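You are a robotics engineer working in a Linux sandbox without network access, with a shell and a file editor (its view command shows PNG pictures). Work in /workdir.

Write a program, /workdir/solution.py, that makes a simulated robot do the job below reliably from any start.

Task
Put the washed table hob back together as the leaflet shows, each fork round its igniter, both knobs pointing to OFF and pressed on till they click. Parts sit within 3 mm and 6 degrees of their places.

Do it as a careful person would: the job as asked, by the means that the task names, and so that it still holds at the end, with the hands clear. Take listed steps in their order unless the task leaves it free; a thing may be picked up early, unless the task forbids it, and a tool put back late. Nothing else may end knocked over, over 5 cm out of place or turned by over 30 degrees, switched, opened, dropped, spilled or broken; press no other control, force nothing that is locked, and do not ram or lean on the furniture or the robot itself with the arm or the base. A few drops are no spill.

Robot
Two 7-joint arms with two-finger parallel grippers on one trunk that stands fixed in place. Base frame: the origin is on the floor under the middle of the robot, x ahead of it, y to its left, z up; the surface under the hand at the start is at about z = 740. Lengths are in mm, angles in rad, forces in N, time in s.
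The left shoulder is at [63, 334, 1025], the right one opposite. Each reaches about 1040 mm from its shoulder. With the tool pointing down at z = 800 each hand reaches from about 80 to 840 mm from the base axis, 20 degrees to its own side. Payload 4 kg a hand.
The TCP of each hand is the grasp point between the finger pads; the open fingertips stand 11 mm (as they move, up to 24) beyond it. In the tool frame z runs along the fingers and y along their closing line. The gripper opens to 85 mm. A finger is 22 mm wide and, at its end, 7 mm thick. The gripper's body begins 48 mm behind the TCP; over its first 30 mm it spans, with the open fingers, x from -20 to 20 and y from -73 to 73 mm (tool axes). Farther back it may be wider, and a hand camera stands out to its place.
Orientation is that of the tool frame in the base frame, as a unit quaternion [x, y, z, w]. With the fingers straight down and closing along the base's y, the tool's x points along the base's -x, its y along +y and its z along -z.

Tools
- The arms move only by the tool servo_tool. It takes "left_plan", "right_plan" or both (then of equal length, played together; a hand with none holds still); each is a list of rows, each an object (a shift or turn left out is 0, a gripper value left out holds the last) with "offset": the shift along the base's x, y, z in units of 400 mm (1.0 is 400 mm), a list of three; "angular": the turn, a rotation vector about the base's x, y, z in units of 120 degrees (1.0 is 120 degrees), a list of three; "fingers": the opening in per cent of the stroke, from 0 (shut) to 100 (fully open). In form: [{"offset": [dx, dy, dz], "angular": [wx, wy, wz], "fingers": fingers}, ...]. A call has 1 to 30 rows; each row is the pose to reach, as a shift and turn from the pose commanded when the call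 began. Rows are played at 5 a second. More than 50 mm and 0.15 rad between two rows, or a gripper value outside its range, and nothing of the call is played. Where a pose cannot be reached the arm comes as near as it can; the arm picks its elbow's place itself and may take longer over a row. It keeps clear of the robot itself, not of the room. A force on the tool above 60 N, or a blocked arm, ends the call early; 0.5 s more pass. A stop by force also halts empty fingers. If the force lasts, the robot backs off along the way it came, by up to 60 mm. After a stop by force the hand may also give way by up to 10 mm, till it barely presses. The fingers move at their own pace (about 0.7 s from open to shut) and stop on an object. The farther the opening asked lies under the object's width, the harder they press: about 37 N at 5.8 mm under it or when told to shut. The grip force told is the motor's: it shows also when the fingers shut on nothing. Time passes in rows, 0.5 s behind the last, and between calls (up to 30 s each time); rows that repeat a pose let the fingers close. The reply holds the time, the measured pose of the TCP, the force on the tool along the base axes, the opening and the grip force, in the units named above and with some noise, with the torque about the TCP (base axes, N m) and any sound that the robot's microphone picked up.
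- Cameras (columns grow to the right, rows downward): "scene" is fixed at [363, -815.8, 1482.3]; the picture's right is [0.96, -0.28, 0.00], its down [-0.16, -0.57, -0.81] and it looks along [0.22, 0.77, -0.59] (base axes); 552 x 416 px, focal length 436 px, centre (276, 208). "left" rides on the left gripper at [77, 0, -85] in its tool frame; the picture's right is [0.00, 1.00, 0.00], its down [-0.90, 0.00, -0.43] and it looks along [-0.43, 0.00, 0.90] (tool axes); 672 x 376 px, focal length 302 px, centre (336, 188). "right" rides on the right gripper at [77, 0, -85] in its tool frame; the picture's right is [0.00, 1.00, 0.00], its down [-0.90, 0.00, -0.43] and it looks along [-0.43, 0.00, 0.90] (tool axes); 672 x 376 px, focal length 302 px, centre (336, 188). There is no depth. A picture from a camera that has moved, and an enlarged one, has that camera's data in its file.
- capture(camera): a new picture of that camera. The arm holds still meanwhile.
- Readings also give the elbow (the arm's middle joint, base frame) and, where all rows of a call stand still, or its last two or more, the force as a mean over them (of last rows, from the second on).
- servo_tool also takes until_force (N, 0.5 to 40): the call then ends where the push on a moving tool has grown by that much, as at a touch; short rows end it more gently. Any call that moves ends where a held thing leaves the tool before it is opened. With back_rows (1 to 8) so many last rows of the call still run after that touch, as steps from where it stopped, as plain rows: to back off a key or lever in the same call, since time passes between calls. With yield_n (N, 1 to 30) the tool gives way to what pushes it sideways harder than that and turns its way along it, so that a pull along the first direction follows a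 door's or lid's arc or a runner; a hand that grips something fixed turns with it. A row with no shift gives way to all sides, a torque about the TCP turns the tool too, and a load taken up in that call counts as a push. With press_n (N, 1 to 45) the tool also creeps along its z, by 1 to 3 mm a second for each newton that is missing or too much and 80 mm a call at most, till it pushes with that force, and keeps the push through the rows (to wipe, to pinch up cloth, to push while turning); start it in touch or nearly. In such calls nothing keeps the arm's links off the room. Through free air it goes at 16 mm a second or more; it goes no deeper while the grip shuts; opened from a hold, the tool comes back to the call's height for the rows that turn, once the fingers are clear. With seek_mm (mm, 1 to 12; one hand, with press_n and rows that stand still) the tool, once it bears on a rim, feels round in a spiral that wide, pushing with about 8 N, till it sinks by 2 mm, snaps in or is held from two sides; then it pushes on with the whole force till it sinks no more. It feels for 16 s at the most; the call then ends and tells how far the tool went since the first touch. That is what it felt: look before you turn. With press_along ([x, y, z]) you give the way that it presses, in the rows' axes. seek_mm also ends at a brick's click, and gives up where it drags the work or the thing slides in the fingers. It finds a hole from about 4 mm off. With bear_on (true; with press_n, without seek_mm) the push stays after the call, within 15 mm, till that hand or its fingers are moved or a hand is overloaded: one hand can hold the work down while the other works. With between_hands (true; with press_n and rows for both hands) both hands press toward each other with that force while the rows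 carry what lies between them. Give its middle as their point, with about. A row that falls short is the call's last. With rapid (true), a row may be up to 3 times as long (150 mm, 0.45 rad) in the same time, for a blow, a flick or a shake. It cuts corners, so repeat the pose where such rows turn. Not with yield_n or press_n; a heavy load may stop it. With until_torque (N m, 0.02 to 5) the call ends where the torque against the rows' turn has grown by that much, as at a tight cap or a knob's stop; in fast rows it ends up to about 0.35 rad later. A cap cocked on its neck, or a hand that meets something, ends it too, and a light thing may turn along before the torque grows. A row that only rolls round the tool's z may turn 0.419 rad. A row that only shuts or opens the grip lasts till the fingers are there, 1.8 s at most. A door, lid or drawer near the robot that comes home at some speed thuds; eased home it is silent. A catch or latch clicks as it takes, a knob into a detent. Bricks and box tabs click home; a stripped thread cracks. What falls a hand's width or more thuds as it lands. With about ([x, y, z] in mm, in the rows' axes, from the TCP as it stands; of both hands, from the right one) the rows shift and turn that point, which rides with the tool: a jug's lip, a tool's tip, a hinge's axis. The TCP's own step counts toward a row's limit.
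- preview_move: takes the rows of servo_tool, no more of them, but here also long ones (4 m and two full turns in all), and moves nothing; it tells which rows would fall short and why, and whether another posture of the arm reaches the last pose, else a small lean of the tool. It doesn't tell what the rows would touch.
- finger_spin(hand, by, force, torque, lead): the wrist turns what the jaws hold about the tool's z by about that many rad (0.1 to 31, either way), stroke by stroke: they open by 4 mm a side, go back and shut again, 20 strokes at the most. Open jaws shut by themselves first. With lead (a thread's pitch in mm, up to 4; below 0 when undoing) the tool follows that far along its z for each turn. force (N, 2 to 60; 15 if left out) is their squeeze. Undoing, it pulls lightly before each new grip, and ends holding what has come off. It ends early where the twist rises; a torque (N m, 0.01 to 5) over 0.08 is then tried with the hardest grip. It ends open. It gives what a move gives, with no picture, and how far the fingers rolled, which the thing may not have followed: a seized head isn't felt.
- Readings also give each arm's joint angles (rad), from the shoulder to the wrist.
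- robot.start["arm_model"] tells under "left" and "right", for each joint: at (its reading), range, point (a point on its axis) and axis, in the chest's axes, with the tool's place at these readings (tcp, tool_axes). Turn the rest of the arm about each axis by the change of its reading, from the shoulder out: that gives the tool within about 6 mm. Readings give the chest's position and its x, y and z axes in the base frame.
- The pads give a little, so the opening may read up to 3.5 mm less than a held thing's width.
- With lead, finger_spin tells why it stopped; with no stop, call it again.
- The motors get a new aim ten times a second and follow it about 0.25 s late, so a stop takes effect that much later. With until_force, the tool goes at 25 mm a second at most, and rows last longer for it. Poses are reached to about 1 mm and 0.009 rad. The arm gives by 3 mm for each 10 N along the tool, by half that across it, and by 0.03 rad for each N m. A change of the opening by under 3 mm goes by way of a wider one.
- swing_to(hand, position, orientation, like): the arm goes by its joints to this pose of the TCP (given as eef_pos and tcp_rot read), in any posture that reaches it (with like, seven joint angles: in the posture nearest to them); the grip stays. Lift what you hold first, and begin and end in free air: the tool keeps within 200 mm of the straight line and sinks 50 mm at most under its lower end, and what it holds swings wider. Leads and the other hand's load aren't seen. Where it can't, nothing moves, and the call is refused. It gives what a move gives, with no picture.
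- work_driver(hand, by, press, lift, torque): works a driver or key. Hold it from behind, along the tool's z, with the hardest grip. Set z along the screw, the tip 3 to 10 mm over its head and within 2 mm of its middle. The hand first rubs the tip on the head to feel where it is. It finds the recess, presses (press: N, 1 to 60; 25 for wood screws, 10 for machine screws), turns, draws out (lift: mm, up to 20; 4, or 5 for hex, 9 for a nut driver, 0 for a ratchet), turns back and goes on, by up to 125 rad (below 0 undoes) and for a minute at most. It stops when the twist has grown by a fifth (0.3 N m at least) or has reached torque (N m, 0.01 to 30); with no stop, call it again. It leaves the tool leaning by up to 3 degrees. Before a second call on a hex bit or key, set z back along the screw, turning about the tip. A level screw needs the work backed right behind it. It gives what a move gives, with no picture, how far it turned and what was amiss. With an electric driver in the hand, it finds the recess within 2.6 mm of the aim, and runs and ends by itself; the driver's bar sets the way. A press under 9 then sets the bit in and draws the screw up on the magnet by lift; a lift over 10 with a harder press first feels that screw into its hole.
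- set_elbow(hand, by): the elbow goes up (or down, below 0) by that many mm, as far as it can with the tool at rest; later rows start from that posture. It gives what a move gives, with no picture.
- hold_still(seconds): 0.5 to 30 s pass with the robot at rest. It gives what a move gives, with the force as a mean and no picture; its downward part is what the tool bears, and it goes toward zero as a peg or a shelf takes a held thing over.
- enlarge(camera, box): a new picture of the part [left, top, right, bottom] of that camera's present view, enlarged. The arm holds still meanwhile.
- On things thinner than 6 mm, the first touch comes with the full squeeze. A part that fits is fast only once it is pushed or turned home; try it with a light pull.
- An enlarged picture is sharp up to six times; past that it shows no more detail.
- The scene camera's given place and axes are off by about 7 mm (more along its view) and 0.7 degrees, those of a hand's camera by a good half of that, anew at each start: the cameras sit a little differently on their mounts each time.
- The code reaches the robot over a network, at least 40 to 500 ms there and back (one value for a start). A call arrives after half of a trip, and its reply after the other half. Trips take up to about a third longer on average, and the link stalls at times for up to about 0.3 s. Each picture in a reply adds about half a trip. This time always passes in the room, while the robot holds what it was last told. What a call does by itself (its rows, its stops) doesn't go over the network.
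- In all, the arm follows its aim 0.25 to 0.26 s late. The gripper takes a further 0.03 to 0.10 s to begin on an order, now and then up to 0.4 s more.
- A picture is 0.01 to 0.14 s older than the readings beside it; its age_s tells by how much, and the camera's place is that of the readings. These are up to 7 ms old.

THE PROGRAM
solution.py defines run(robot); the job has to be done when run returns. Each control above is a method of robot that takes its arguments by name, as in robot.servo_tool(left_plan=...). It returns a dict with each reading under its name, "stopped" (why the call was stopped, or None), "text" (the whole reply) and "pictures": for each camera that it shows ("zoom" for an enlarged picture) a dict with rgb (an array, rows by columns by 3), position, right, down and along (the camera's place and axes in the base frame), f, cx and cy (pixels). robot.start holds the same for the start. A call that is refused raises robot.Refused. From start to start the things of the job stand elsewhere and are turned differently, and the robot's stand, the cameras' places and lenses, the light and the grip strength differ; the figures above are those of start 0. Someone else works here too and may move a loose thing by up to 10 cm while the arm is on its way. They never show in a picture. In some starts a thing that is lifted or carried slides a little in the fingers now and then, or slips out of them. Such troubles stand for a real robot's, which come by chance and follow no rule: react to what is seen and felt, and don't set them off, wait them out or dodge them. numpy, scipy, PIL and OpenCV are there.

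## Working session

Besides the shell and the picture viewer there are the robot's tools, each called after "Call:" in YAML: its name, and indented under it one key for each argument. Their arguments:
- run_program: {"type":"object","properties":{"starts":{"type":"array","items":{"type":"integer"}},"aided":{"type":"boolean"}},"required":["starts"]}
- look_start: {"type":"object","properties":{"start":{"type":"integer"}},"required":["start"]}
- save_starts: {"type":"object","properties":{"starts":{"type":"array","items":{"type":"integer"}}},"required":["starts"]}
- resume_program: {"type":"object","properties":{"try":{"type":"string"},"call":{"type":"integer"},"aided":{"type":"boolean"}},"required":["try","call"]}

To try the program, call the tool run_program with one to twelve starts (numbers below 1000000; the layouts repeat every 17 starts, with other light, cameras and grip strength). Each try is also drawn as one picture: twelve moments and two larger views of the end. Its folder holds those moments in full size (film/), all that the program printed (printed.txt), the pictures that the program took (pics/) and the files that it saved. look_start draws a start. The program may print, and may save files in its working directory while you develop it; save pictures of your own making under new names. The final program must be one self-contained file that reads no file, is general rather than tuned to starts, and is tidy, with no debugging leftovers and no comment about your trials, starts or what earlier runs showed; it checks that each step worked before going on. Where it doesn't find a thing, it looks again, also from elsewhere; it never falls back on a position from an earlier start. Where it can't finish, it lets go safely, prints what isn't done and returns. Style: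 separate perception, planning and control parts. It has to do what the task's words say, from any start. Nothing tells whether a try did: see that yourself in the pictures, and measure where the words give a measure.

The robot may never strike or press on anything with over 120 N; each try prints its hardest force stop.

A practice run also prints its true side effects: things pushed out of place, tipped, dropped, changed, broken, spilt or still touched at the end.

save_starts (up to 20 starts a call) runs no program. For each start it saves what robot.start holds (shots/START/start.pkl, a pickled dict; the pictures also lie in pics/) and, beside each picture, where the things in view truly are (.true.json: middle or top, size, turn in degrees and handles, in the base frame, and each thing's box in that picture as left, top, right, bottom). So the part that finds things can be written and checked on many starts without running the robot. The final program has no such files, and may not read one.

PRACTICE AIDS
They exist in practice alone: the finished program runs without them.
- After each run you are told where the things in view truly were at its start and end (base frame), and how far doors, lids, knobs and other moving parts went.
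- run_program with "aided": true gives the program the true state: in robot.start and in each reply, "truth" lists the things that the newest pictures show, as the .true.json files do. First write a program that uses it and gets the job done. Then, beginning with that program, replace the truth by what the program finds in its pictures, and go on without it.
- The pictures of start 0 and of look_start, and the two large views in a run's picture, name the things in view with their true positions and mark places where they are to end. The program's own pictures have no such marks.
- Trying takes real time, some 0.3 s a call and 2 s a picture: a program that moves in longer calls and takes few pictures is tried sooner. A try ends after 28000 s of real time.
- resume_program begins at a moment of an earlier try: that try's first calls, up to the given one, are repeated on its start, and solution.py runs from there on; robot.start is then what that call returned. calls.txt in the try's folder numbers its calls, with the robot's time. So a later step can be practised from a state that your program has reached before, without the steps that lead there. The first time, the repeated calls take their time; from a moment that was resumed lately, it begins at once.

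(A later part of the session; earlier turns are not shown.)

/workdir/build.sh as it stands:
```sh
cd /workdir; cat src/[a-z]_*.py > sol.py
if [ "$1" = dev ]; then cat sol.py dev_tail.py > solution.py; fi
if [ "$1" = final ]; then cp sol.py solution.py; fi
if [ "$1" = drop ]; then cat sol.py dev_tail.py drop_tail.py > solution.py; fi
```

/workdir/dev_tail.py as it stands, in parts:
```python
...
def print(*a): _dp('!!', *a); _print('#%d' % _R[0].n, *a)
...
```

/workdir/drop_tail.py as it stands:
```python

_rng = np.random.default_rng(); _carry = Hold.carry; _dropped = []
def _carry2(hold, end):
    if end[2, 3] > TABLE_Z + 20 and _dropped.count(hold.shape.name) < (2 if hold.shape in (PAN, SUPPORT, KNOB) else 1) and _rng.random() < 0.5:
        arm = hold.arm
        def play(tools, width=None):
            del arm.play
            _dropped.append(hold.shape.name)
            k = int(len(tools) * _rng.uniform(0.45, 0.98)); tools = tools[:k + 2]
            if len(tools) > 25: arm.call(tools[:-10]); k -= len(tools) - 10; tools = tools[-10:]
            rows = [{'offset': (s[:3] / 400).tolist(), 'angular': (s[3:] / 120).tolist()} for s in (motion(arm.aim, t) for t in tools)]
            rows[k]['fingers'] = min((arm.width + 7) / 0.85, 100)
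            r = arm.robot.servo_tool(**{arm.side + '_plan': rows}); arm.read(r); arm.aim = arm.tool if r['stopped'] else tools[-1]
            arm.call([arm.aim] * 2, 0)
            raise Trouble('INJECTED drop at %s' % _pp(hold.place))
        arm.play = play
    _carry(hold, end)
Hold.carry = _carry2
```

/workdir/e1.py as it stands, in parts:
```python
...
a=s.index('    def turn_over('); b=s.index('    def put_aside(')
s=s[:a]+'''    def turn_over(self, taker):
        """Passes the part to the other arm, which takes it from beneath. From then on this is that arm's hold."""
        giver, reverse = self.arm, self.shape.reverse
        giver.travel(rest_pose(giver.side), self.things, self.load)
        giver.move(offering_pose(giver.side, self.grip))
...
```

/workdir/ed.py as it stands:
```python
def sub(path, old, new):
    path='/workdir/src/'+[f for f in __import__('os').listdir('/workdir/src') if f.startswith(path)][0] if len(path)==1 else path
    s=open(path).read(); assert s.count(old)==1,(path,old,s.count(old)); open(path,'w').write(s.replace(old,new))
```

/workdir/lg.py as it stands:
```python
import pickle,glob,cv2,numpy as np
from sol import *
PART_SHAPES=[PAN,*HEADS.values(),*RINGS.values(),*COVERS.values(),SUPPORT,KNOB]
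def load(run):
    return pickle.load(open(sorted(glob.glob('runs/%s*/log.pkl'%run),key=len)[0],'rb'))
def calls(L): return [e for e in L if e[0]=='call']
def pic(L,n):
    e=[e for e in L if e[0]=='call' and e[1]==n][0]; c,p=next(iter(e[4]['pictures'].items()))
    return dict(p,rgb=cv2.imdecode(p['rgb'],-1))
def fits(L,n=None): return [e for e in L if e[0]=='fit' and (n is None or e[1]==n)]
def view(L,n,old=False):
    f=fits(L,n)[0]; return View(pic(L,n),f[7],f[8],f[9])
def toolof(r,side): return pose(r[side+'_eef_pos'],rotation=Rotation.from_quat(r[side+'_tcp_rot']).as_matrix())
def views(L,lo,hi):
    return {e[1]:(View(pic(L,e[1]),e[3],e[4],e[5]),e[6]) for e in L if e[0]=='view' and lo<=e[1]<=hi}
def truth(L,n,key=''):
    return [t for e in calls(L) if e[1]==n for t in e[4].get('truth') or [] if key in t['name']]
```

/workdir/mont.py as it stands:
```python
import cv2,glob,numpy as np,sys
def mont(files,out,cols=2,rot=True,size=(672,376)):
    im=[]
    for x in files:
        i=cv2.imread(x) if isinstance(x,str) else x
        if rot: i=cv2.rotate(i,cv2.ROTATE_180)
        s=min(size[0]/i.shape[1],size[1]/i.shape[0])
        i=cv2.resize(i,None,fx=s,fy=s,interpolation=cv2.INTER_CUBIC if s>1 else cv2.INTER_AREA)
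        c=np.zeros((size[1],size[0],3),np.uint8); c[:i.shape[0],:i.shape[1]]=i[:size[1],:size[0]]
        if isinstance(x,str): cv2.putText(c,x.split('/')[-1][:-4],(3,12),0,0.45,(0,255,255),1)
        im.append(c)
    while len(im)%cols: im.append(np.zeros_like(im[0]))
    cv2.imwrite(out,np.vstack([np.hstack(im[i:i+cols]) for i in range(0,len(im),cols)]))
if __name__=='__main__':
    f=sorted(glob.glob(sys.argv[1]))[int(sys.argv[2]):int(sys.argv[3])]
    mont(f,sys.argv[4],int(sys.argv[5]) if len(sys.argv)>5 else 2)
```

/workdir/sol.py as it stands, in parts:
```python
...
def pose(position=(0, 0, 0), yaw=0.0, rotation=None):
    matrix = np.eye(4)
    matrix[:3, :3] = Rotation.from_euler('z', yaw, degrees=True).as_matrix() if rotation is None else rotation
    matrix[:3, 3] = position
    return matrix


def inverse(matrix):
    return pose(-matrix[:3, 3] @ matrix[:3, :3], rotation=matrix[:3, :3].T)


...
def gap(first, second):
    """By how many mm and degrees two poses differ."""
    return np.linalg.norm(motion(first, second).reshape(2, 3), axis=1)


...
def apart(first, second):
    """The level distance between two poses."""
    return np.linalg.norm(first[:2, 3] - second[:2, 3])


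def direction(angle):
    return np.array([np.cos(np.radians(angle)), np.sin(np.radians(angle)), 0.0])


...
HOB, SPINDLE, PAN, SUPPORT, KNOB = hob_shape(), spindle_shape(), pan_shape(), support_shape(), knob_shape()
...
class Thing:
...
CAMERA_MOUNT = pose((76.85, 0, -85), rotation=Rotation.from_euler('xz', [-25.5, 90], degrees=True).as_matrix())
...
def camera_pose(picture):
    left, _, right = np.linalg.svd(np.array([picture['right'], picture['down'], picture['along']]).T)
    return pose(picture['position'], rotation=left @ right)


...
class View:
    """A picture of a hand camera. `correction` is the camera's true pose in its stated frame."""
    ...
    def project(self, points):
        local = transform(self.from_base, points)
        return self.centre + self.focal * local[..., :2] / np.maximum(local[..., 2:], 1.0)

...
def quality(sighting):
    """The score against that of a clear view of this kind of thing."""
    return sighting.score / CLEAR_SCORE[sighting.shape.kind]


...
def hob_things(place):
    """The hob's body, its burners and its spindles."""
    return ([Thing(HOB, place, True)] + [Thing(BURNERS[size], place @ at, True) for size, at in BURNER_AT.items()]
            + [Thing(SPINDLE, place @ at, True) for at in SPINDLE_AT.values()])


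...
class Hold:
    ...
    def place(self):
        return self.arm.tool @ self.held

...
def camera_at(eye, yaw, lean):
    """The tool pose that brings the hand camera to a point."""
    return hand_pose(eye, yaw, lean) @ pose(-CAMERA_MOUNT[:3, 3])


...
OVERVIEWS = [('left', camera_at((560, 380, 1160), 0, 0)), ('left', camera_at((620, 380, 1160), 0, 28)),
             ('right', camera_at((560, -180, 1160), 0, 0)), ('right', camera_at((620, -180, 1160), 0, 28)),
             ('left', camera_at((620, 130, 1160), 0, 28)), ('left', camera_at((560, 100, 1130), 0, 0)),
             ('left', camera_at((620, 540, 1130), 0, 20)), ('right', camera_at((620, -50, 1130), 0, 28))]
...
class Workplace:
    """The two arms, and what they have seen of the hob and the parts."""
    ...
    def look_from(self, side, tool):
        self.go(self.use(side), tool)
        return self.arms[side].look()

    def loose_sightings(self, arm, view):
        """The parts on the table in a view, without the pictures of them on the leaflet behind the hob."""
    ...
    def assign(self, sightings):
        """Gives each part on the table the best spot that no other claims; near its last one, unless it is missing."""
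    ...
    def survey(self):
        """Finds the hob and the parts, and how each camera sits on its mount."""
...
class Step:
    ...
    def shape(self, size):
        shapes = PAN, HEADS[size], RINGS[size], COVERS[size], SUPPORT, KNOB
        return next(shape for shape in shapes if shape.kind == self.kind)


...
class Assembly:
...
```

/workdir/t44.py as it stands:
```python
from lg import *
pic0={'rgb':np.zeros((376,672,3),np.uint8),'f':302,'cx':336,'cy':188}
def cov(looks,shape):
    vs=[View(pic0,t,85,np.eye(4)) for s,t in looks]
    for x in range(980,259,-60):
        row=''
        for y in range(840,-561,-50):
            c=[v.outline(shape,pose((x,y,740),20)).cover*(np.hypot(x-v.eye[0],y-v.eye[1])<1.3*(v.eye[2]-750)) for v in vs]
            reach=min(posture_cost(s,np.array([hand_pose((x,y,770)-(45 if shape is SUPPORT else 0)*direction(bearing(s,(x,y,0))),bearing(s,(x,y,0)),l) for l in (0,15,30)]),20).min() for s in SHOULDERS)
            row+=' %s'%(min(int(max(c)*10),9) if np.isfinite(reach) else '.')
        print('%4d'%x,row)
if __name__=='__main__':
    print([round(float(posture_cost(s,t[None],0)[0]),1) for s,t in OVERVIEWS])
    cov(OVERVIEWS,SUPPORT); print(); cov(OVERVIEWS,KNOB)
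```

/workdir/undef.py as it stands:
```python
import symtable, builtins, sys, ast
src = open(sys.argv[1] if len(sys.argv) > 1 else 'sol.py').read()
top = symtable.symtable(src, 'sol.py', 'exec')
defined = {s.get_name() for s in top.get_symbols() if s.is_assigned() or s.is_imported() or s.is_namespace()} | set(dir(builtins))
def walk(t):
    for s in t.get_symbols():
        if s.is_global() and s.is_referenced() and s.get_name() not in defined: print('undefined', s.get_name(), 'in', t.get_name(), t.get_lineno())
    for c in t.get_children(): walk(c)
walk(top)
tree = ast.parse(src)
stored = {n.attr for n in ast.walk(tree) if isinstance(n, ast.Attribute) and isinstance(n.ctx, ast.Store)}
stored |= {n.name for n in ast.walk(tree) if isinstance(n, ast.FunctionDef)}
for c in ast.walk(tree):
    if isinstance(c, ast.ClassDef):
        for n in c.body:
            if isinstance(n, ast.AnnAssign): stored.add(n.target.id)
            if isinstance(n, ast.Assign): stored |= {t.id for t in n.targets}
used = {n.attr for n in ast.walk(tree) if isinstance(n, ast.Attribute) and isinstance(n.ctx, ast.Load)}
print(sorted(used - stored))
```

```bash
cd /workdir && python3 - <<'E'
from ed import sub
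sub('c', "        return sum(quality(fit) * fit.cover - 0.55 for fit in group)", "        return sum((quality(fit) - 0.55) * fit.cover for fit in group)")
sub('f', """             ('left', camera_at((620, 130, 1160), 0, 28)), ('left', camera_at((560, 100, 1130), 0, 0)),
             ('left', camera_at((620, 540, 1130), 0, 20)), ('right', camera_at((620, -50, 1130), 0, 28))]
""", """             ('right', camera_at((620, -50, 1130), 0, 28)), ('right', camera_at((760, -280, 1120), 0, 38)),
             ('left', camera_at((760, 560, 1120), 15, 38)), ('left', camera_at((620, 130, 1160), 0, 28)),
             ('left', camera_at((560, 100, 1130), 0, 0)), ('left', camera_at((540, 620, 1130), 30, 18)),
             ('right', camera_at((520, -360, 1130), 0, 15))]
""")
sub('f', """        part.place, views = None, {}
""", """        part.place, views, sightings = None, {}, []
""")
sub('f', """            self.assign(self.loose_sightings(self.arms[side], view))
""", """            sightings += self.loose_sightings(self.arms[side], view)
            self.assign(sightings)
""")
sub('f', "apart(place, seat) / 2.6,", "apart(place, seat) / 2.2,")
E
sh build.sh; python3 t44.py | head -14
cat > t46.py <<'E'
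from lg import *
import os,sys,pickle
# every loose sighting in the survey views of logged runs, against the places that the run later confirmed
res=[]
for d in sorted(glob.glob('runs/03[12]_*')):
    L=load(os.path.basename(d)); st=L[0]
    first=[e for e in L if e[0]=='fit' and e[11]=='confirm'][0][1]
    k=int(d.split('start')[1])%17
    T={ (t['name'],tuple(t['centre'])) for f in glob.glob('shots/%d/**/*.true.json'%k,recursive=True) for t in (lambda j:j if isinstance(j,list) else j['things'])(json.load(open(f)))} if (json:=__import__('json')) else None
    hob=[t for f in glob.glob('shots/%d/**/*scene*.true.json'%k,recursive=True) for t in (lambda j:j if isinstance(j,list) else j['things'])(json.load(open(f))) if t['name']=='table hob'][0]
    H=pose(np.r_[np.array(hob['centre'][:2])+17.7*direction(hob['yaw']+90)[:2],740],hob['yaw']+90)
    site=Workplace.__new__(Workplace); site.hob=hob_things(H); site.parts=[Thing(s) for s in PART_SHAPES]
    for e in L:
        if e[0]=='view' and e[1]<min(first,36):
            v=View(pic(L,e[1]),e[3],e[4],e[5]); arm=type('A',(),{'table':e[6]})
            for f in site.loose_sightings(arm,v):
                dist=min([np.hypot(*(f.place[:2,3]-c[:2])) for n,c in T if n==f.shape.name],default=99)
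                res.append((d,e[1],f.shape.name,quality(f),f.cover,dist,f.place[:2,3].round()))
pickle.dump(res,open('data/t46.pkl','wb'))
print(len(res))
for r in res:
    if r[5]>20: print(r[0][5:],r[1],r[2],'q%.2f c%.2f d%.0f new %.2f old %.2f'%(r[3],r[4],r[5],(r[3]-.55)*r[4],r[3]*r[4]-.55),r[6])
E
timeout 560 python3 t46.py
```

```text
[0.0, 0.0, 0.0, 0.0, 0.1, 0.0, 0.0, 0.0, 0.0, 0.0, 0.0]
 980  . . . . . . . . . 9 9 9 7 . . . . . . . . . 9 9 9 9 . . .
 920  . . . . 9 9 9 9 9 9 9 9 7 5 4 8 9 9 9 9 9 9 9 9 9 9 9 9 9
 860  . 9 9 9 9 9 9 9 8 8 8 9 7 6 6 6 9 9 9 9 9 9 9 9 9 9 9 9 9
 800  9 9 9 9 9 9 9 9 9 9 9 9 9 9 9 9 9 9 9 9 9 9 9 9 9 9 9 9 9
 740  9 8 9 9 9 9 9 9 9 9 9 9 9 9 9 9 9 9 9 9 9 9 9 9 9 9 9 9 8
 680  7 6 9 9 9 9 9 9 9 9 9 9 9 9 9 9 9 9 9 9 9 9 9 9 9 9 9 9 8
 620  4 6 9 9 9 9 9 9 9 9 9 9 9 9 9 9 9 9 9 9 9 9 9 9 9 8 9 9 8
 560  7 8 9 9 9 9 9 9 9 9 9 8 7 9 9 9 9 9 9 9 9 9 9 9 9 9 9 9 9
 500  9 9 9 9 9 9 9 9 9 9 9 9 9 9 9 9 9 9 9 9 9 9 9 9 9 9 9 9 9
 440  9 9 9 9 9 9 9 9 9 9 9 9 9 9 9 9 9 9 9 9 9 9 9 9 9 9 9 9 9
 380  9 9 9 9 9 9 9 9 9 9 9 9 9 9 9 9 9 9 9 9 9 9 9 9 9 9 9 9 9
 320  9 9 9 9 8 8 9 9 9 9 9 9 9 9 9 9 9 9 9 9 9 9 9 9 9 9 9 9 9
 260  8 9 9 6 6 6 . 9 9 9 9 9 9 9 9 9 9 9 9 9 9 9 9 9 9 9 7 . 9
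712
031_start56 29 small flame ring q0.66 c0.63 d522 new 0.07 old -0.13 [460. 286.]
031_start59 13 small flame ring q0.74 c0.67 d171 new 0.13 old -0.05 [515. 245.]
031_start62 29 small flame ring q0.69 c0.65 d203 new 0.09 old -0.10 [487. 261.]
032_start3 18 hob knob q0.65 c1.00 d460 new 0.10 old 0.10 [ 939. -162.]
032_start5 29 small flame ring q0.66 c0.68 d524 new 0.07 old -0.10 [463. 290.]
032_start6 25 small flame ring q0.77 c0.55 d72 new 0.12 old -0.13 [389. 187.]
```

```bash
cd /workdir && cat > x_view_tail.py <<'E'

def _assemble(job):
    site = job.site; site.survey()
    print([(p.shape.name[-8:], p.place[:2, 3].round().tolist()) for p in site.parts if p.shape is SUPPORT])
    for side, tool in OVERVIEWS[4:]:
        v = site.look_from(side, tool)
        print(side, gap(site.arms[side].tool, tool).round(1), [(f.shape.name[-7:], round(quality(f), 2), round(f.cover, 2)) for f in site.loose_sightings(site.arms[side], v) if f.shape.kind in ('support', 'pan', 'knob')])
Assembly.assemble = _assemble
E
cat sol.py dev_tail.py x_view_tail.py > solution.py
```

```text
(no output)
```

Call:
run_program:
  starts: [67]
  aided: true

```text
start 67: the program ran to its end; ended at 132 s after 57 calls; force stops 0; side effects: none; picture: runs/034_start67/film.png
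truly, at the start (base frame, mm): table hob middle [687.0, 267.0, 780.0], turned -88.0 degrees; drip pan middle [530.0, 669.0, 745.0], turned -175.0 degrees; large burner head middle [485.0, 472.0, 751.0], turned -107.0 degrees; large flame ring middle [442.0, 126.0, 745.0], turned -85.0 degrees; large flame cover middle [332.0, 175.0, 747.0], turned -177.0 degrees; pan support middle [747.0, 715.0, 770.0], turned 112.0 degrees; drip pan middle [527.0, -232.0, 745.0], turned 2.0 degrees; small burner head middle [409.0, 24.0, 751.0], turned 13.0 degrees; small flame ring middle [375.0, 311.0, 745.0], turned -32.0 degrees; small flame cover middle [460.0, 244.0, 747.0], turned 115.0 degrees; pan support middle [878.0, -123.0, 770.0], turned 8.0 degrees; hob knob middle [825.0, 531.0, 754.0], turned 49.0 degrees; hob knob middle [657.0, -37.0, 754.0], turned 143.0 degrees
truly, at the end (base frame, mm): table hob middle [687.0, 267.0, 780.0], turned -88.0 degrees; drip pan middle [530.0, 669.0, 745.0], turned -175.0 degrees; large burner head middle [485.0, 472.0, 751.0], turned -107.0 degrees; large flame cover middle [332.0, 175.0, 747.0], turned -177.0 degrees; pan support middle [747.0, 715.0, 770.0], turned 112.0 degrees; drip pan middle [527.0, -232.0, 745.0], turned 2.0 degrees; small burner head middle [409.0, 24.0, 751.0], turned 13.0 degrees; small flame ring middle [375.0, 311.0, 745.0], turned -32.0 degrees; small flame cover middle [460.0, 244.0, 747.0], turned 115.0 degrees; pan support middle [878.0, -123.0, 770.0], turned 8.0 degrees; hob knob middle [825.0, 531.0, 754.0], turned 49.0 degrees; hob knob middle [657.0, -37.0, 754.0], turned 143.0 degrees
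#35 [(' support', [747.0, 716.0]), (' support', [879.0, -123.0])]
#39 right [2.1 0.4] [('ob knob', np.float64(0.78), np.float64(1.0))]
#41 right [1.  0.5] [('support', np.float64(1.03), np.float64(1.0))]
#45 left [0.5 0.2] [('support', np.float64(1.05), np.float64(0.82)), ('ob knob', np.float64(1.01), np.float64(1.0))]
#47 left [2.2 0.3] [('rip pan', np.float64(1.12), np.float64(0.94)), ('support', np.float64(1.1), np.float64(0.59)), ('ob knob', np.float64(1.08), np.float64(1.0)), ('ob knob', np.float64(1.05), np.float64(1.0))]
#49 left [2.7 0.4] [('rip pan', np.float64(1.13), np.float64(0.84))]
#51 left [1.2 0.1] [('rip pan', np.float64(1.04), np.float64(1.0))]
#55 right [0.7 0.5] [('rip pan', np.float64(1.04), np.float64(1.0)), ('ob knob', np.float64(0.88), np.float64(0.83))]
#57 Not done: drip pan, drip pan, large burner head, small burner head, large flame ring, small flame ring, large flame cover, small flame cover, pan support, pan support, hob knob, hob knob
#57 robot 132s real 120s
```

```bash
cd /workdir && sh build.sh final && python3 undef.py solution.py | grep undefined; awk 'length>120' solution.py | wc -l; python3 -c "import solution"; rm -rf src_v3; cp -r src src_v3; md5sum solution.py
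```

```text
0
286959d0e40ae185588f23aa6ccec976  solution.py
```

Call:
run_program:
  starts: [75,76,77,78,79,80,81,82,83,84,85,86]

```text
start 75: the program ran to its end; ended at 730 s after 313 calls; force stops 0; side effects: none; picture: runs/035_start75/film.png
truly, at the start (base frame, mm): table hob middle [693.0, 199.0, 780.0], turned -91.0 degrees; drip pan middle [467.0, 638.0, 745.0], turned 117.0 degrees; large burner head middle [474.0, 417.0, 751.0], turned -88.0 degrees; large flame ring middle [445.0, 211.0, 745.0], turned -71.0 degrees; large flame cover middle [479.0, 324.0, 747.0], turned -134.0 degrees; pan support middle [719.0, 634.0, 770.0], turned 108.0 degrees; drip pan middle [444.0, -140.0, 745.0], turned -76.0 degrees; small burner head middle [407.0, 84.0, 751.0], turned -134.0 degrees; small flame ring middle [498.0, 86.0, 745.0], turned -38.0 degrees; small flame cover middle [388.0, 356.0, 747.0], turned -117.0 degrees; pan support middle [844.0, -194.0, 770.0], turned 48.0 degrees; hob knob middle [614.0, 483.0, 754.0], turned 2.0 degrees; hob knob middle [634.0, -74.0, 754.0], turned -90.0 degrees
truly, at the end (base frame, mm): table hob middle [693.0, 199.0, 780.0], turned -91.0 degrees; drip pan middle [713.0, 300.0, 795.0], turned 71.0 degrees; large burner head middle [706.0, 301.0, 808.0], turned -91.0 degrees; large flame ring middle [673.0, 319.0, 814.0], turned -83.0 degrees; large flame cover middle [479.0, 324.0, 747.0], turned -134.0 degrees; pan support middle [719.0, 634.0, 770.0], turned 108.0 degrees; drip pan middle [711.0, 97.0, 795.0], turned -34.0 degrees; small burner head middle [701.0, 97.0, 808.0], turned -91.0 degrees; small flame ring middle [498.0, 86.0, 745.0], turned -38.0 degrees; small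 flame cover middle [388.0, 356.0, 747.0], turned -117.0 degrees; pan support middle [844.0, -194.0, 770.0], turned 48.0 degrees; hob knob middle [614.0, 483.0, 754.0], turned 2.0 degrees; hob knob middle [634.0, -74.0, 754.0], turned -90.0 degrees
large flame ring: the fingers are 0.2 mm apart instead of 58.0
large flame ring: the fingers are 46.4 mm apart instead of 58.0
overturned large flame ring: the overturned large flame ring was not found
Stopped: the overturned large flame ring was not found.
Not done: overturned large flame ring, small flame ring, large flame cover, small flame cover, pan support, pan support, hob knob, hob knob

start 76: the program ran to its end; ended at 439 s after 264 calls; force stops 0; side effects: none; picture: runs/035_start76/film.png
truly, at the start (base frame, mm): table hob middle [731.0, 221.0, 780.0], turned -83.0 degrees; drip pan middle [449.0, 652.0, 745.0], turned -110.0 degrees; large burner head middle [385.0, 443.0, 751.0], turned 80.0 degrees; large flame ring middle [516.0, 251.0, 745.0], turned 0.0 degrees; large flame cover middle [405.0, 311.0, 747.0], turned 42.0 degrees; pan support middle [755.0, 624.0, 770.0], turned -112.0 degrees; drip pan middle [438.0, -258.0, 745.0], turned -48.0 degrees; small burner head middle [356.0, 45.0, 751.0], turned -30.0 degrees; small flame ring middle [509.0, 74.0, 745.0], turned 18.0 degrees; small flame cover middle [516.0, -69.0, 747.0], turned 49.0 degrees; pan support middle [698.0, -174.0, 770.0], turned 160.0 degrees; hob knob middle [499.0, 370.0, 754.0], turned -48.0 degrees; hob knob middle [372.0, 215.0, 754.0], turned 162.0 degrees
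truly, at the end (base frame, mm): table hob middle [731.0, 221.0, 780.0], turned -83.0 degrees; drip pan middle [737.0, 324.0, 795.0], turned -147.0 degrees; large burner head middle [731.0, 324.0, 808.0], turned -83.0 degrees; large flame ring middle [737.0, 324.0, 821.0], turned 22.0 degrees; large flame cover middle [737.0, 325.0, 828.0], turned 19.0 degrees; pan support middle [737.0, 325.0, 820.0], turned -83.0 degrees; drip pan middle [761.0, 123.0, 795.0], turned -57.0 degrees; small burner head middle [753.0, 121.0, 808.0], turned -84.0 degrees; small flame cover middle [761.0, 122.0, 828.0], turned 71.0 degrees; pan support middle [762.0, 122.0, 820.0], turned -173.0 degrees; hob knob middle [625.0, 248.0, 806.0], turned -83.0 degrees; hob knob middle [635.0, 169.0, 806.0], turned -83.0 degrees
The hob is put together.

start 77: the program ran to its end; ended at 500 s after 262 calls; force stops 0; side effects: none; picture: runs/035_start77/film.png
truly, at the start (base frame, mm): table hob middle [713.0, 134.0, 780.0], turned -89.0 degrees; drip pan middle [508.0, 616.0, 745.0], turned 52.0 degrees; large burner head middle [595.0, 410.0, 751.0], turned -179.0 degrees; large flame ring middle [494.0, 276.0, 745.0], turned 80.0 degrees; large flame cover middle [385.0, 381.0, 747.0], turned -68.0 degrees; pan support middle [805.0, 561.0, 770.0], turned -110.0 degrees; drip pan middle [560.0, -248.0, 745.0], turned -172.0 degrees; small burner head middle [417.0, -113.0, 751.0], turned -69.0 degrees; small flame ring middle [417.0, 187.0, 745.0], turned -7.0 degrees; small flame cover middle [453.0, 90.0, 747.0], turned -105.0 degrees; pan support middle [821.0, -192.0, 770.0], turned -177.0 degrees; hob knob middle [537.0, 141.0, 754.0], turned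 -168.0 degrees; hob knob middle [532.0, 34.0, 754.0], turned -74.0 degrees
truly, at the end (base frame, mm): table hob middle [713.0, 134.0, 780.0], turned -89.0 degrees; drip pan middle [728.0, 236.0, 795.0], turned 6.0 degrees; large burner head middle [722.0, 236.0, 808.0], turned -89.0 degrees; large flame ring middle [728.0, 237.0, 821.0], turned 107.0 degrees; large flame cover middle [728.0, 236.0, 828.0], turned -112.0 degrees; pan support middle [729.0, 236.0, 820.0], turned -178.0 degrees; drip pan middle [732.0, 32.0, 795.0], turned -171.0 degrees; small burner head middle [725.0, 32.0, 808.0], turned -88.0 degrees; small flame cover middle [734.0, 32.0, 828.0], turned -89.0 degrees; pan support middle [732.0, 32.0, 820.0], turned -179.0 degrees; hob knob middle [610.0, 171.0, 806.0], turned -88.0 degrees; hob knob middle [612.0, 91.0, 806.0], turned -89.0 degrees
The hob is put together.

start 78: the program ran to its end; ended at 514 s after 261 calls; force stops 0; side effects: none; picture: runs/035_start78/film.png
truly, at the start (base frame, mm): table hob middle [648.0, 173.0, 780.0], turned -94.0 degrees; drip pan middle [398.0, 614.0, 745.0], turned 178.0 degrees; large burner head middle [317.0, 347.0, 751.0], turned -37.0 degrees; large flame ring middle [326.0, 81.0, 745.0], turned 91.0 degrees; large flame cover middle [350.0, 190.0, 747.0], turned 130.0 degrees; pan support middle [592.0, 612.0, 770.0], turned 180.0 degrees; drip pan middle [416.0, -247.0, 745.0], turned 13.0 degrees; small burner head middle [531.0, -96.0, 751.0], turned 51.0 degrees; small flame ring middle [424.0, 62.0, 745.0], turned 94.0 degrees; small flame cover middle [456.0, 222.0, 747.0], turned -105.0 degrees; pan support middle [712.0, -231.0, 770.0], turned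 109.0 degrees; hob knob middle [460.0, 415.0, 754.0], turned 119.0 degrees; hob knob middle [438.0, -39.0, 754.0], turned 131.0 degrees
truly, at the end (base frame, mm): table hob middle [648.0, 173.0, 780.0], turned -94.0 degrees; drip pan middle [672.0, 273.0, 795.0], turned 113.0 degrees; large burner head middle [667.0, 274.0, 808.0], turned -94.0 degrees; large flame ring middle [673.0, 274.0, 821.0], turned 131.0 degrees; large flame cover middle [673.0, 274.0, 828.0], turned 141.0 degrees; pan support middle [673.0, 273.0, 820.0], turned 177.0 degrees; drip pan middle [660.0, 71.0, 795.0], turned 9.0 degrees; small burner head middle [652.0, 71.0, 808.0], turned -93.0 degrees; small flame cover middle [660.0, 69.0, 828.0], turned -138.0 degrees; pan support middle [660.0, 70.0, 820.0], turned 176.0 degrees; hob knob middle [549.0, 219.0, 806.0], turned -94.0 degrees; hob knob middle [544.0, 140.0, 806.0], turned -94.0 degrees
The hob is put together.

start 79: the program ran to its end; ended at 632 s after 303 calls; force stops 0; side effects: none; picture: runs/035_start79/film.png
truly, at the start (base frame, mm): table hob middle [686.0, 91.0, 780.0], turned -95.0 degrees; drip pan middle [399.0, 514.0, 745.0], turned 144.0 degrees; large burner head middle [359.0, 229.0, 751.0], turned -93.0 degrees; large flame ring middle [474.0, 267.0, 745.0], turned -60.0 degrees; large flame cover middle [430.0, 131.0, 747.0], turned 98.0 degrees; pan support middle [664.0, 444.0, 770.0], turned -78.0 degrees; drip pan middle [498.0, -309.0, 745.0], turned 150.0 degrees; small burner head middle [424.0, 26.0, 751.0], turned -70.0 degrees; small flame ring middle [338.0, 123.0, 745.0], turned 8.0 degrees; small flame cover middle [361.0, -79.0, 747.0], turned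 -96.0 degrees; pan support middle [761.0, -265.0, 770.0], turned -86.0 degrees; hob knob middle [410.0, 366.0, 754.0], turned 174.0 degrees; hob knob middle [484.0, -134.0, 754.0], turned -75.0 degrees
truly, at the end (base frame, mm): table hob middle [686.0, 91.0, 780.0], turned -95.0 degrees; drip pan middle [712.0, 192.0, 795.0], turned 80.0 degrees; large burner head middle [707.0, 192.0, 808.0], turned -95.0 degrees; large flame ring middle [713.0, 192.0, 821.0], turned -21.0 degrees; large flame cover middle [713.0, 192.0, 828.0], turned 158.0 degrees; pan support middle [713.0, 192.0, 820.0], turned -5.0 degrees; drip pan middle [696.0, -11.0, 795.0], turned 176.0 degrees; small burner head middle [687.0, -11.0, 808.0], turned -94.0 degrees; small flame ring middle [695.0, -12.0, 821.0], turned -25.0 degrees; small flame cover middle [695.0, -11.0, 828.0], turned -49.0 degrees; pan support middle [696.0, -11.0, 820.0], turned -95.0 degrees; hob knob middle [588.0, 139.0, 806.0], turned -95.0 degrees; hob knob middle [581.0, 60.0, 806.0], turned -95.0 degrees
large flame ring: stopped in row 4 (left hand): the held thing left the tool; the commanded pose is now the measured one
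The hob is put together.

start 80: the program ran to its end; ended at 511 s after 275 calls; force stops 0; side effects: none; picture: runs/035_start80/film.png
truly, at the start (base frame, mm): table hob middle [713.0, 65.0, 780.0], turned -84.0 degrees; drip pan middle [448.0, 525.0, 745.0], turned 17.0 degrees; large burner head middle [393.0, 295.0, 751.0], turned -120.0 degrees; large flame ring middle [373.0, 179.0, 745.0], turned 171.0 degrees; large flame cover middle [403.0, 50.0, 747.0], turned 121.0 degrees; pan support middle [756.0, 420.0, 770.0], turned 10.0 degrees; drip pan middle [468.0, -317.0, 745.0], turned -150.0 degrees; small burner head middle [488.0, -66.0, 751.0], turned 76.0 degrees; small flame ring middle [332.0, -66.0, 745.0], turned -101.0 degrees; small flame cover middle [481.0, 230.0, 747.0], turned 83.0 degrees; pan support middle [723.0, -307.0, 770.0], turned 111.0 degrees; hob knob middle [501.0, 327.0, 754.0], turned -81.0 degrees; hob knob middle [406.0, -148.0, 754.0], turned -52.0 degrees
truly, at the end (base frame, mm): table hob middle [713.0, 65.0, 780.0], turned -84.0 degrees; drip pan middle [720.0, 169.0, 795.0], turned -22.0 degrees; large burner head middle [713.0, 168.0, 808.0], turned -84.0 degrees; large flame ring middle [719.0, 169.0, 821.0], turned -158.0 degrees; large flame cover middle [719.0, 169.0, 828.0], turned 128.0 degrees; pan support middle [719.0, 169.0, 820.0], turned 97.0 degrees; drip pan middle [742.0, -33.0, 795.0], turned -156.0 degrees; small burner head middle [734.0, -35.0, 808.0], turned -83.0 degrees; small flame cover middle [742.0, -34.0, 828.0], turned 60.0 degrees; pan support middle [742.0, -34.0, 820.0], turned -174.0 degrees; hob knob middle [607.0, 94.0, 806.0], turned -83.0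 degrees; hob knob middle [616.0, 14.0, 806.0], turned -83.0 degrees
The hob is put together.

start 81: the program ran to its end; ended at 523 s after 278 calls; force stops 0; side effects: none; picture: runs/035_start81/film.png
truly, at the start (base frame, mm): table hob middle [718.0, 49.0, 780.0], turned -84.0 degrees; drip pan middle [503.0, 556.0, 745.0], turned 114.0 degrees; large burner head middle [570.0, 358.0, 751.0], turned -90.0 degrees; large flame ring middle [488.0, 195.0, 745.0], turned 28.0 degrees; large flame cover middle [503.0, 58.0, 747.0], turned -131.0 degrees; pan support middle [813.0, 404.0, 770.0], turned 20.0 degrees; drip pan middle [457.0, -404.0, 745.0], turned 126.0 degrees; small burner head middle [397.0, -174.0, 751.0], turned 78.0 degrees; small flame ring middle [501.0, -113.0, 745.0], turned -109.0 degrees; small flame cover middle [405.0, 59.0, 747.0], turned 102.0 degrees; pan support middle [823.0, -323.0, 770.0], turned -120.0 degrees; hob knob middle [388.0, 247.0, 754.0], turned -4.0 degrees; hob knob middle [342.0, -9.0, 754.0], turned -78.0 degrees
truly, at the end (base frame, mm): table hob middle [718.0, 49.0, 780.0], turned -84.0 degrees; drip pan middle [726.0, 152.0, 795.0], turned 62.0 degrees; large burner head middle [720.0, 152.0, 808.0], turned -85.0 degrees; large flame ring middle [726.0, 152.0, 821.0], turned 21.0 degrees; large flame cover middle [726.0, 152.0, 828.0], turned -110.0 degrees; pan support middle [727.0, 153.0, 820.0], turned 6.0 degrees; drip pan middle [747.0, -51.0, 795.0], turned 146.0 degrees; small burner head middle [738.0, -51.0, 808.0], turned -83.0 degrees; small flame cover middle [747.0, -51.0, 828.0], turned 32.0 degrees; pan support middle [747.0, -51.0, 820.0], turned -84.0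 degrees; hob knob middle [613.0, 78.0, 806.0], turned -84.0 degrees; hob knob middle [621.0, -1.0, 806.0], turned -84.0 degrees
The hob is put together.

start 82: the program ran to its end; ended at 516 s after 267 calls; force stops 0; side effects: none; picture: runs/035_start82/film.png
truly, at the start (base frame, mm): table hob middle [658.0, 77.0, 780.0], turned 93.0 degrees; drip pan middle [454.0, 437.0, 745.0], turned 98.0 degrees; large burner head middle [430.0, 289.0, 751.0], turned -75.0 degrees; large flame ring middle [406.0, -120.0, 745.0], turned 176.0 degrees; large flame cover middle [376.0, 42.0, 747.0], turned -147.0 degrees; pan support middle [742.0, 406.0, 770.0], turned 5.0 degrees; drip pan middle [385.0, -354.0, 745.0], turned 22.0 degrees; small burner head middle [545.0, -273.0, 751.0], turned -88.0 degrees; small flame ring middle [433.0, 144.0, 745.0], turned -4.0 degrees; small flame cover middle [311.0, -116.0, 747.0], turned -11.0 degrees; pan support middle [715.0, -297.0, 770.0], turned 112.0 degrees; hob knob middle [291.0, 163.0, 754.0], turned -91.0 degrees; hob knob middle [459.0, -38.0, 754.0], turned 125.0 degrees
truly, at the end (base frame, mm): table hob middle [658.0, 77.0, 780.0], turned 93.0 degrees; drip pan middle [634.0, 178.0, 795.0], turned 39.0 degrees; large burner head middle [651.0, -26.0, 808.0], turned 93.0 degrees; large flame ring middle [645.0, -26.0, 821.0], turned -177.0 degrees; large flame cover middle [645.0, -26.0, 828.0], turned -143.0 degrees; pan support middle [634.0, 178.0, 820.0], turned -87.0 degrees; drip pan middle [646.0, -25.0, 795.0], turned 23.0 degrees; small burner head middle [642.0, 179.0, 808.0], turned 93.0 degrees; small flame cover middle [634.0, 178.0, 828.0], turned 82.0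 degrees; pan support middle [645.0, -26.0, 820.0], turned -177.0 degrees; hob knob middle [762.0, 43.0, 806.0], turned 93.0 degrees; hob knob middle [758.0, 123.0, 806.0], turned 94.0 degrees
The hob is put together.

start 83: the program ran to its end; ended at 589 s after 299 calls; force stops 0; side effects: none; picture: runs/035_start83/film.png
truly, at the start (base frame, mm): table hob middle [696.0, 108.0, 780.0], turned -86.0 degrees; drip pan middle [547.0, 543.0, 745.0], turned 45.0 degrees; large burner head middle [359.0, 349.0, 751.0], turned -173.0 degrees; large flame ring middle [340.0, 265.0, 745.0], turned -177.0 degrees; large flame cover middle [470.0, 242.0, 747.0], turned -110.0 degrees; pan support middle [791.0, 469.0, 770.0], turned -160.0 degrees; drip pan middle [451.0, -280.0, 745.0], turned -61.0 degrees; small burner head middle [422.0, -116.0, 751.0], turned -134.0 degrees; small flame ring middle [444.0, 128.0, 745.0], turned -135.0 degrees; small flame cover middle [360.0, 57.0, 747.0], turned -69.0 degrees; pan support middle [805.0, -253.0, 770.0], turned -166.0 degrees; hob knob middle [465.0, 336.0, 754.0], turned -58.0 degrees; hob knob middle [640.0, -186.0, 754.0], turned 1.0 degrees
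truly, at the end (base frame, mm): table hob middle [696.0, 108.0, 780.0], turned -86.0 degrees; drip pan middle [707.0, 210.0, 795.0], turned 19.0 degrees; large burner head middle [702.0, 210.0, 808.0], turned -87.0 degrees; large flame cover middle [708.0, 211.0, 828.0], turned -107.0 degrees; pan support middle [709.0, 211.0, 820.0], turned -176.0 degrees; drip pan middle [721.0, 7.0, 795.0], turned -55.0 degrees; small burner head middle [712.0, 6.0, 808.0], turned -88.0 degrees; small flame cover middle [720.0, 7.0, 828.0], turned -3.0 degrees; pan support middle [721.0, 7.0, 820.0], turned -87.0 degrees; hob knob middle [592.0, 142.0, 806.0], turned -86.0 degrees; hob knob middle [597.0, 62.0, 806.0], turned -86.0 degrees
small flame ring: stopped in row 4 (left hand): the held thing left the tool; the commanded pose is now the measured one
The hob is put together.

start 84: the program ran to its end; ended at 456 s after 269 calls; force stops 0; side effects: none; picture: runs/035_start84/film.png
truly, at the start (base frame, mm): table hob middle [687.0, 267.0, 780.0], turned -88.0 degrees; drip pan middle [530.0, 669.0, 745.0], turned -175.0 degrees; large burner head middle [485.0, 472.0, 751.0], turned -107.0 degrees; large flame ring middle [442.0, 126.0, 745.0], turned -85.0 degrees; large flame cover middle [332.0, 175.0, 747.0], turned -177.0 degrees; pan support middle [747.0, 715.0, 770.0], turned 112.0 degrees; drip pan middle [527.0, -232.0, 745.0], turned 2.0 degrees; small burner head middle [409.0, 24.0, 751.0], turned 13.0 degrees; small flame ring middle [375.0, 311.0, 745.0], turned -32.0 degrees; small flame cover middle [460.0, 244.0, 747.0], turned 115.0 degrees; pan support middle [878.0, -123.0, 770.0], turned 8.0 degrees; hob knob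 middle [825.0, 531.0, 754.0], turned 49.0 degrees; hob knob middle [657.0, -37.0, 754.0], turned 143.0 degrees
truly, at the end (base frame, mm): table hob middle [687.0, 267.0, 780.0], turned -88.0 degrees; drip pan middle [701.0, 370.0, 795.0], turned 141.0 degrees; large burner head middle [696.0, 370.0, 808.0], turned -88.0 degrees; large flame ring middle [701.0, 371.0, 821.0], turned -57.0 degrees; large flame cover middle [701.0, 371.0, 828.0], turned -115.0 degrees; pan support middle [701.0, 370.0, 820.0], turned 92.0 degrees; drip pan middle [710.0, 166.0, 795.0], turned -10.0 degrees; small burner head middle [700.0, 166.0, 808.0], turned -87.0 degrees; small flame cover middle [709.0, 166.0, 828.0], turned 117.0 degrees; pan support middle [710.0, 166.0, 820.0], turned 2.0 degrees; hob knob middle [587.0, 223.0, 806.0], turned -88.0 degrees; hob knob middle [584.0, 303.0, 806.0], turned -87.0 degrees
The hob is put together.

start 85: the program ran to its end; ended at 490 s after 274 calls; force stops 0; side effects: none; picture: runs/035_start85/film.png
truly, at the start (base frame, mm): table hob middle [728.0, 141.0, 780.0], turned -94.0 degrees; drip pan middle [565.0, 579.0, 745.0], turned -157.0 degrees; large burner head middle [494.0, 402.0, 751.0], turned -83.0 degrees; large flame ring middle [355.0, 360.0, 745.0], turned -172.0 degrees; large flame cover middle [431.0, 127.0, 747.0], turned -37.0 degrees; pan support middle [826.0, 529.0, 770.0], turned 48.0 degrees; drip pan middle [432.0, -182.0, 745.0], turned -132.0 degrees; small burner head middle [499.0, 280.0, 751.0], turned -137.0 degrees; small flame ring middle [503.0, 28.0, 745.0], turned -157.0 degrees; small flame cover middle [363.0, 233.0, 747.0], turned -115.0 degrees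; pan support middle [846.0, -251.0, 770.0], turned 23.0 degrees; hob knob middle [349.0, 496.0, 754.0], turned 102.0 degrees; hob knob middle [692.0, -148.0, 754.0], turned -65.0 degrees
truly, at the end (base frame, mm): table hob middle [728.0, 141.0, 780.0], turned -94.0 degrees; drip pan middle [754.0, 241.0, 795.0], turned 170.0 degrees; large burner head middle [748.0, 242.0, 808.0], turned -93.0 degrees; large flame ring middle [754.0, 241.0, 821.0], turned 56.0 degrees; large flame cover middle [754.0, 242.0, 828.0], turned -27.0 degrees; pan support middle [754.0, 241.0, 820.0], turned 86.0 degrees; drip pan middle [738.0, 38.0, 795.0], turned -135.0 degrees; small burner head middle [730.0, 38.0, 808.0], turned -95.0 degrees; small flame cover middle [738.0, 38.0, 828.0], turned -29.0 degrees; pan support middle [738.0, 37.0, 820.0], turned 86.0 degrees; hob knob middle [629.0, 188.0, 806.0], turned -94.0 degrees; hob knob middle [623.0, 108.0, 806.0], turned -95.0 degrees
The hob is put together.

start 86: the program ran to its end; ended at 458 s after 265 calls; force stops 0; side effects: none; picture: runs/035_start86/film.png
truly, at the start (base frame, mm): table hob middle [718.0, 32.0, 780.0], turned 82.0 degrees; drip pan middle [520.0, 469.0, 745.0], turned -14.0 degrees; large burner head middle [392.0, 264.0, 751.0], turned 154.0 degrees; large flame ring middle [571.0, 320.0, 745.0], turned -117.0 degrees; large flame cover middle [397.0, 166.0, 747.0], turned -98.0 degrees; pan support middle [754.0, 436.0, 770.0], turned -48.0 degrees; drip pan middle [473.0, -303.0, 745.0], turned -109.0 degrees; small burner head middle [479.0, -145.0, 751.0], turned 25.0 degrees; small flame ring middle [373.0, -6.0, 745.0], turned -74.0 degrees; small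 flame cover middle [434.0, 80.0, 747.0], turned 42.0 degrees; pan support middle [806.0, -372.0, 770.0], turned 116.0 degrees; hob knob middle [513.0, 171.0, 754.0], turned 106.0 degrees; hob knob middle [462.0, -2.0, 754.0], turned 172.0 degrees
truly, at the end (base frame, mm): table hob middle [718.0, 32.0, 780.0], turned 82.0 degrees; drip pan middle [715.0, 135.0, 795.0], turned -50.0 degrees; large burner head middle [691.0, -67.0, 808.0], turned 81.0 degrees; large flame ring middle [686.0, -66.0, 821.0], turned -143.0 degrees; large flame cover middle [685.0, -66.0, 828.0], turned -137.0 degrees; pan support middle [715.0, 135.0, 820.0], turned -98.0 degrees; drip pan middle [686.0, -67.0, 795.0], turned -87.0 degrees; small burner head middle [724.0, 134.0, 808.0], turned 82.0 degrees; small flame cover middle [716.0, 135.0, 828.0], turned 48.0 degrees; pan support middle [685.0, -67.0, 820.0], turned 172.0 degrees; hob knob middle [813.0, -23.0, 806.0], turned 82.0 degrees; hob knob middle [825.0, 56.0, 806.0], turned 81.0 degrees
The hob is put together.
```

```bash
cd /workdir; cp solution.py final_v3.py; ls runs/035_start75/pics/*.png | sed 's/.*\///; s/.png//' | tail -62 | tr '\n' ' '; sed -n '100,175p' runs/035_start75/calls.txt | awk '{printf "%s:%s:%s ", $1,$2,substr($4,1,3)}'
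```

```text
188_right 193_left 195_left 197_left 200_left 203_left 206_left 208_left 212_right 214_right 216_right 219_right 223_left 225_left 227_left 230_left 234_right 236_right 238_right 241_right 243_right 248_left 250_left 254_right 256_right 258_right 261_right 265_left 267_left 269_left 271_left 276_right 280_left 282_left 284_left 288_left 290_left 292_left 296_right 298_right 301_right 303_right 307_left 309_left 311_left 313_left 318_right 320_right 322_right 324_right 326_right 331_left 333_left 337_right 339_right 341_right 343_right 347_left 350_left 352_left 354_left 358_right 100:181.9:cap 101:184.9:ser 102:185.0:cap 103:186.2:ser 104:188.4:ser 105:190.4:ser 106:191.8:ser 107:193.2:ser 108:196.3:ser 109:197.1:ser 110:200.3:ser 111:201.9:ser 112:203.4:ser 113:206.2:ser 114:208.2:swi 115:210.6:ser 116:210.7:cap 117:213.5:ser 118:213.6:cap 119:225.5:ser 120:225.6:cap 121:239.7:ser 122:241.1:ser 123:241.2:cap 124:255.3:ser 125:255.4:cap 126:258.4:ser 127:258.5:cap 128:262.6:ser 129:263.7:swi 130:266.4:ser 131:266.4:cap 132:269.2:ser 133:269.3:cap 134:272.9:ser 135:273.0:cap 136:277.1:ser 137:277.2:cap 138:281.6:ser 139:283.3:swi 140:286.2:ser 141:286.3:cap 142:290.8:ser 143:290.9:cap 144:294.5:ser 145:294.6:cap 146:299.0:ser 147:299.1:cap 148:302.2:ser 149:303.6:swi 150:305.4:ser 151:305.5:cap 152:310.2:ser 153:310.3:cap 154:313.8:ser 155:314.0:cap 156:328.0:ser 157:329.3:swi 158:332.9:ser 159:333.0:cap 160:335.4:ser 161:335.5:cap 162:338.5:ser 163:338.6:cap 164:350.4:ser 165:350.5:cap 166:364.2:ser 167:365.6:ser 168:365.7:cap 169:379.4:ser 170:379.5:cap 171:382.5:ser 172:382.6:cap 173:386.7:ser 174:387.6:swi 175:390.2:ser 
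```

```bash
cd /workdir && ls runs/035_start75/pics/*.png | sed 's/.*\///; s/.png//' | awk -F_ '$1>=105 && $1<=195' | tr '\n' ' '; python3 - <<'E'
import glob,json,cv2,numpy as np
from lg import *
from mont import mont
ims=[]
for f in sorted(glob.glob('runs/035_start75/pics/*.png')):
    n=int(f.split('/')[-1][:3])
    if 125<=n<=215 and 'scene' not in f:
        j=json.load(open(f[:-4]+'.json')); im=cv2.imread(f); p=dict(j,rgb=im)
        v=View(p,camera_pose(p)@inverse(CAMERA_MOUNT),85,np.eye(4)); c=np.array([690,310,812.])
        px=v.project(c); s=int(70*302/np.linalg.norm(v.eye-c))
        if 30<px[0]<640 and 20<px[1]<356 and np.linalg.norm(v.eye-c)<330:
            crop=cv2.getRectSubPix(im,(2*s,2*s),tuple(map(float,px))); crop=cv2.resize(crop,(260,260),interpolation=cv2.INTER_CUBIC)
            cv2.putText(crop,f.split('/')[-1][:-4],(3,12),0,0.45,(0,255,255),1); ims.append(crop)
print(len(ims)); mont(ims[:12],'v/a.png',4,rot=False,size=(260,260))
E
```

```text
106_left 108_left 116_left 121_left 124_left 126_left 143_left 145_left 148_left 152_left 155_left 157_left 161_right 164_right 166_right 168_right 173_left 175_left 177_left 179_left 184_right 186_right 188_right 193_left 195_left 0Traceback (most recent call last):
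  File "<stdin>", line 14, in <module>
  File "/workdir/mont.py", line 13, in mont
    cv2.imwrite(out,np.vstack([np.hstack(im[i:i+cols]) for i in range(0,len(im),cols)]))
                    ~~~~~~~~~^^^^^^^^^^^^^^^^^^^^^^^^^^^^^^^^^^^^^^^^^^^^^^^^^^^^^^^^^^
    return _nx.concatenate(arrs, 0, dtype=dtype, casting=casting)
           ~~~~~~~~~~~~~~~^^^^^^^^^^^^^^^^^^^^^^^^^^^^^^^^^^^^^^^
ValueError: need at least one array to concatenate
```

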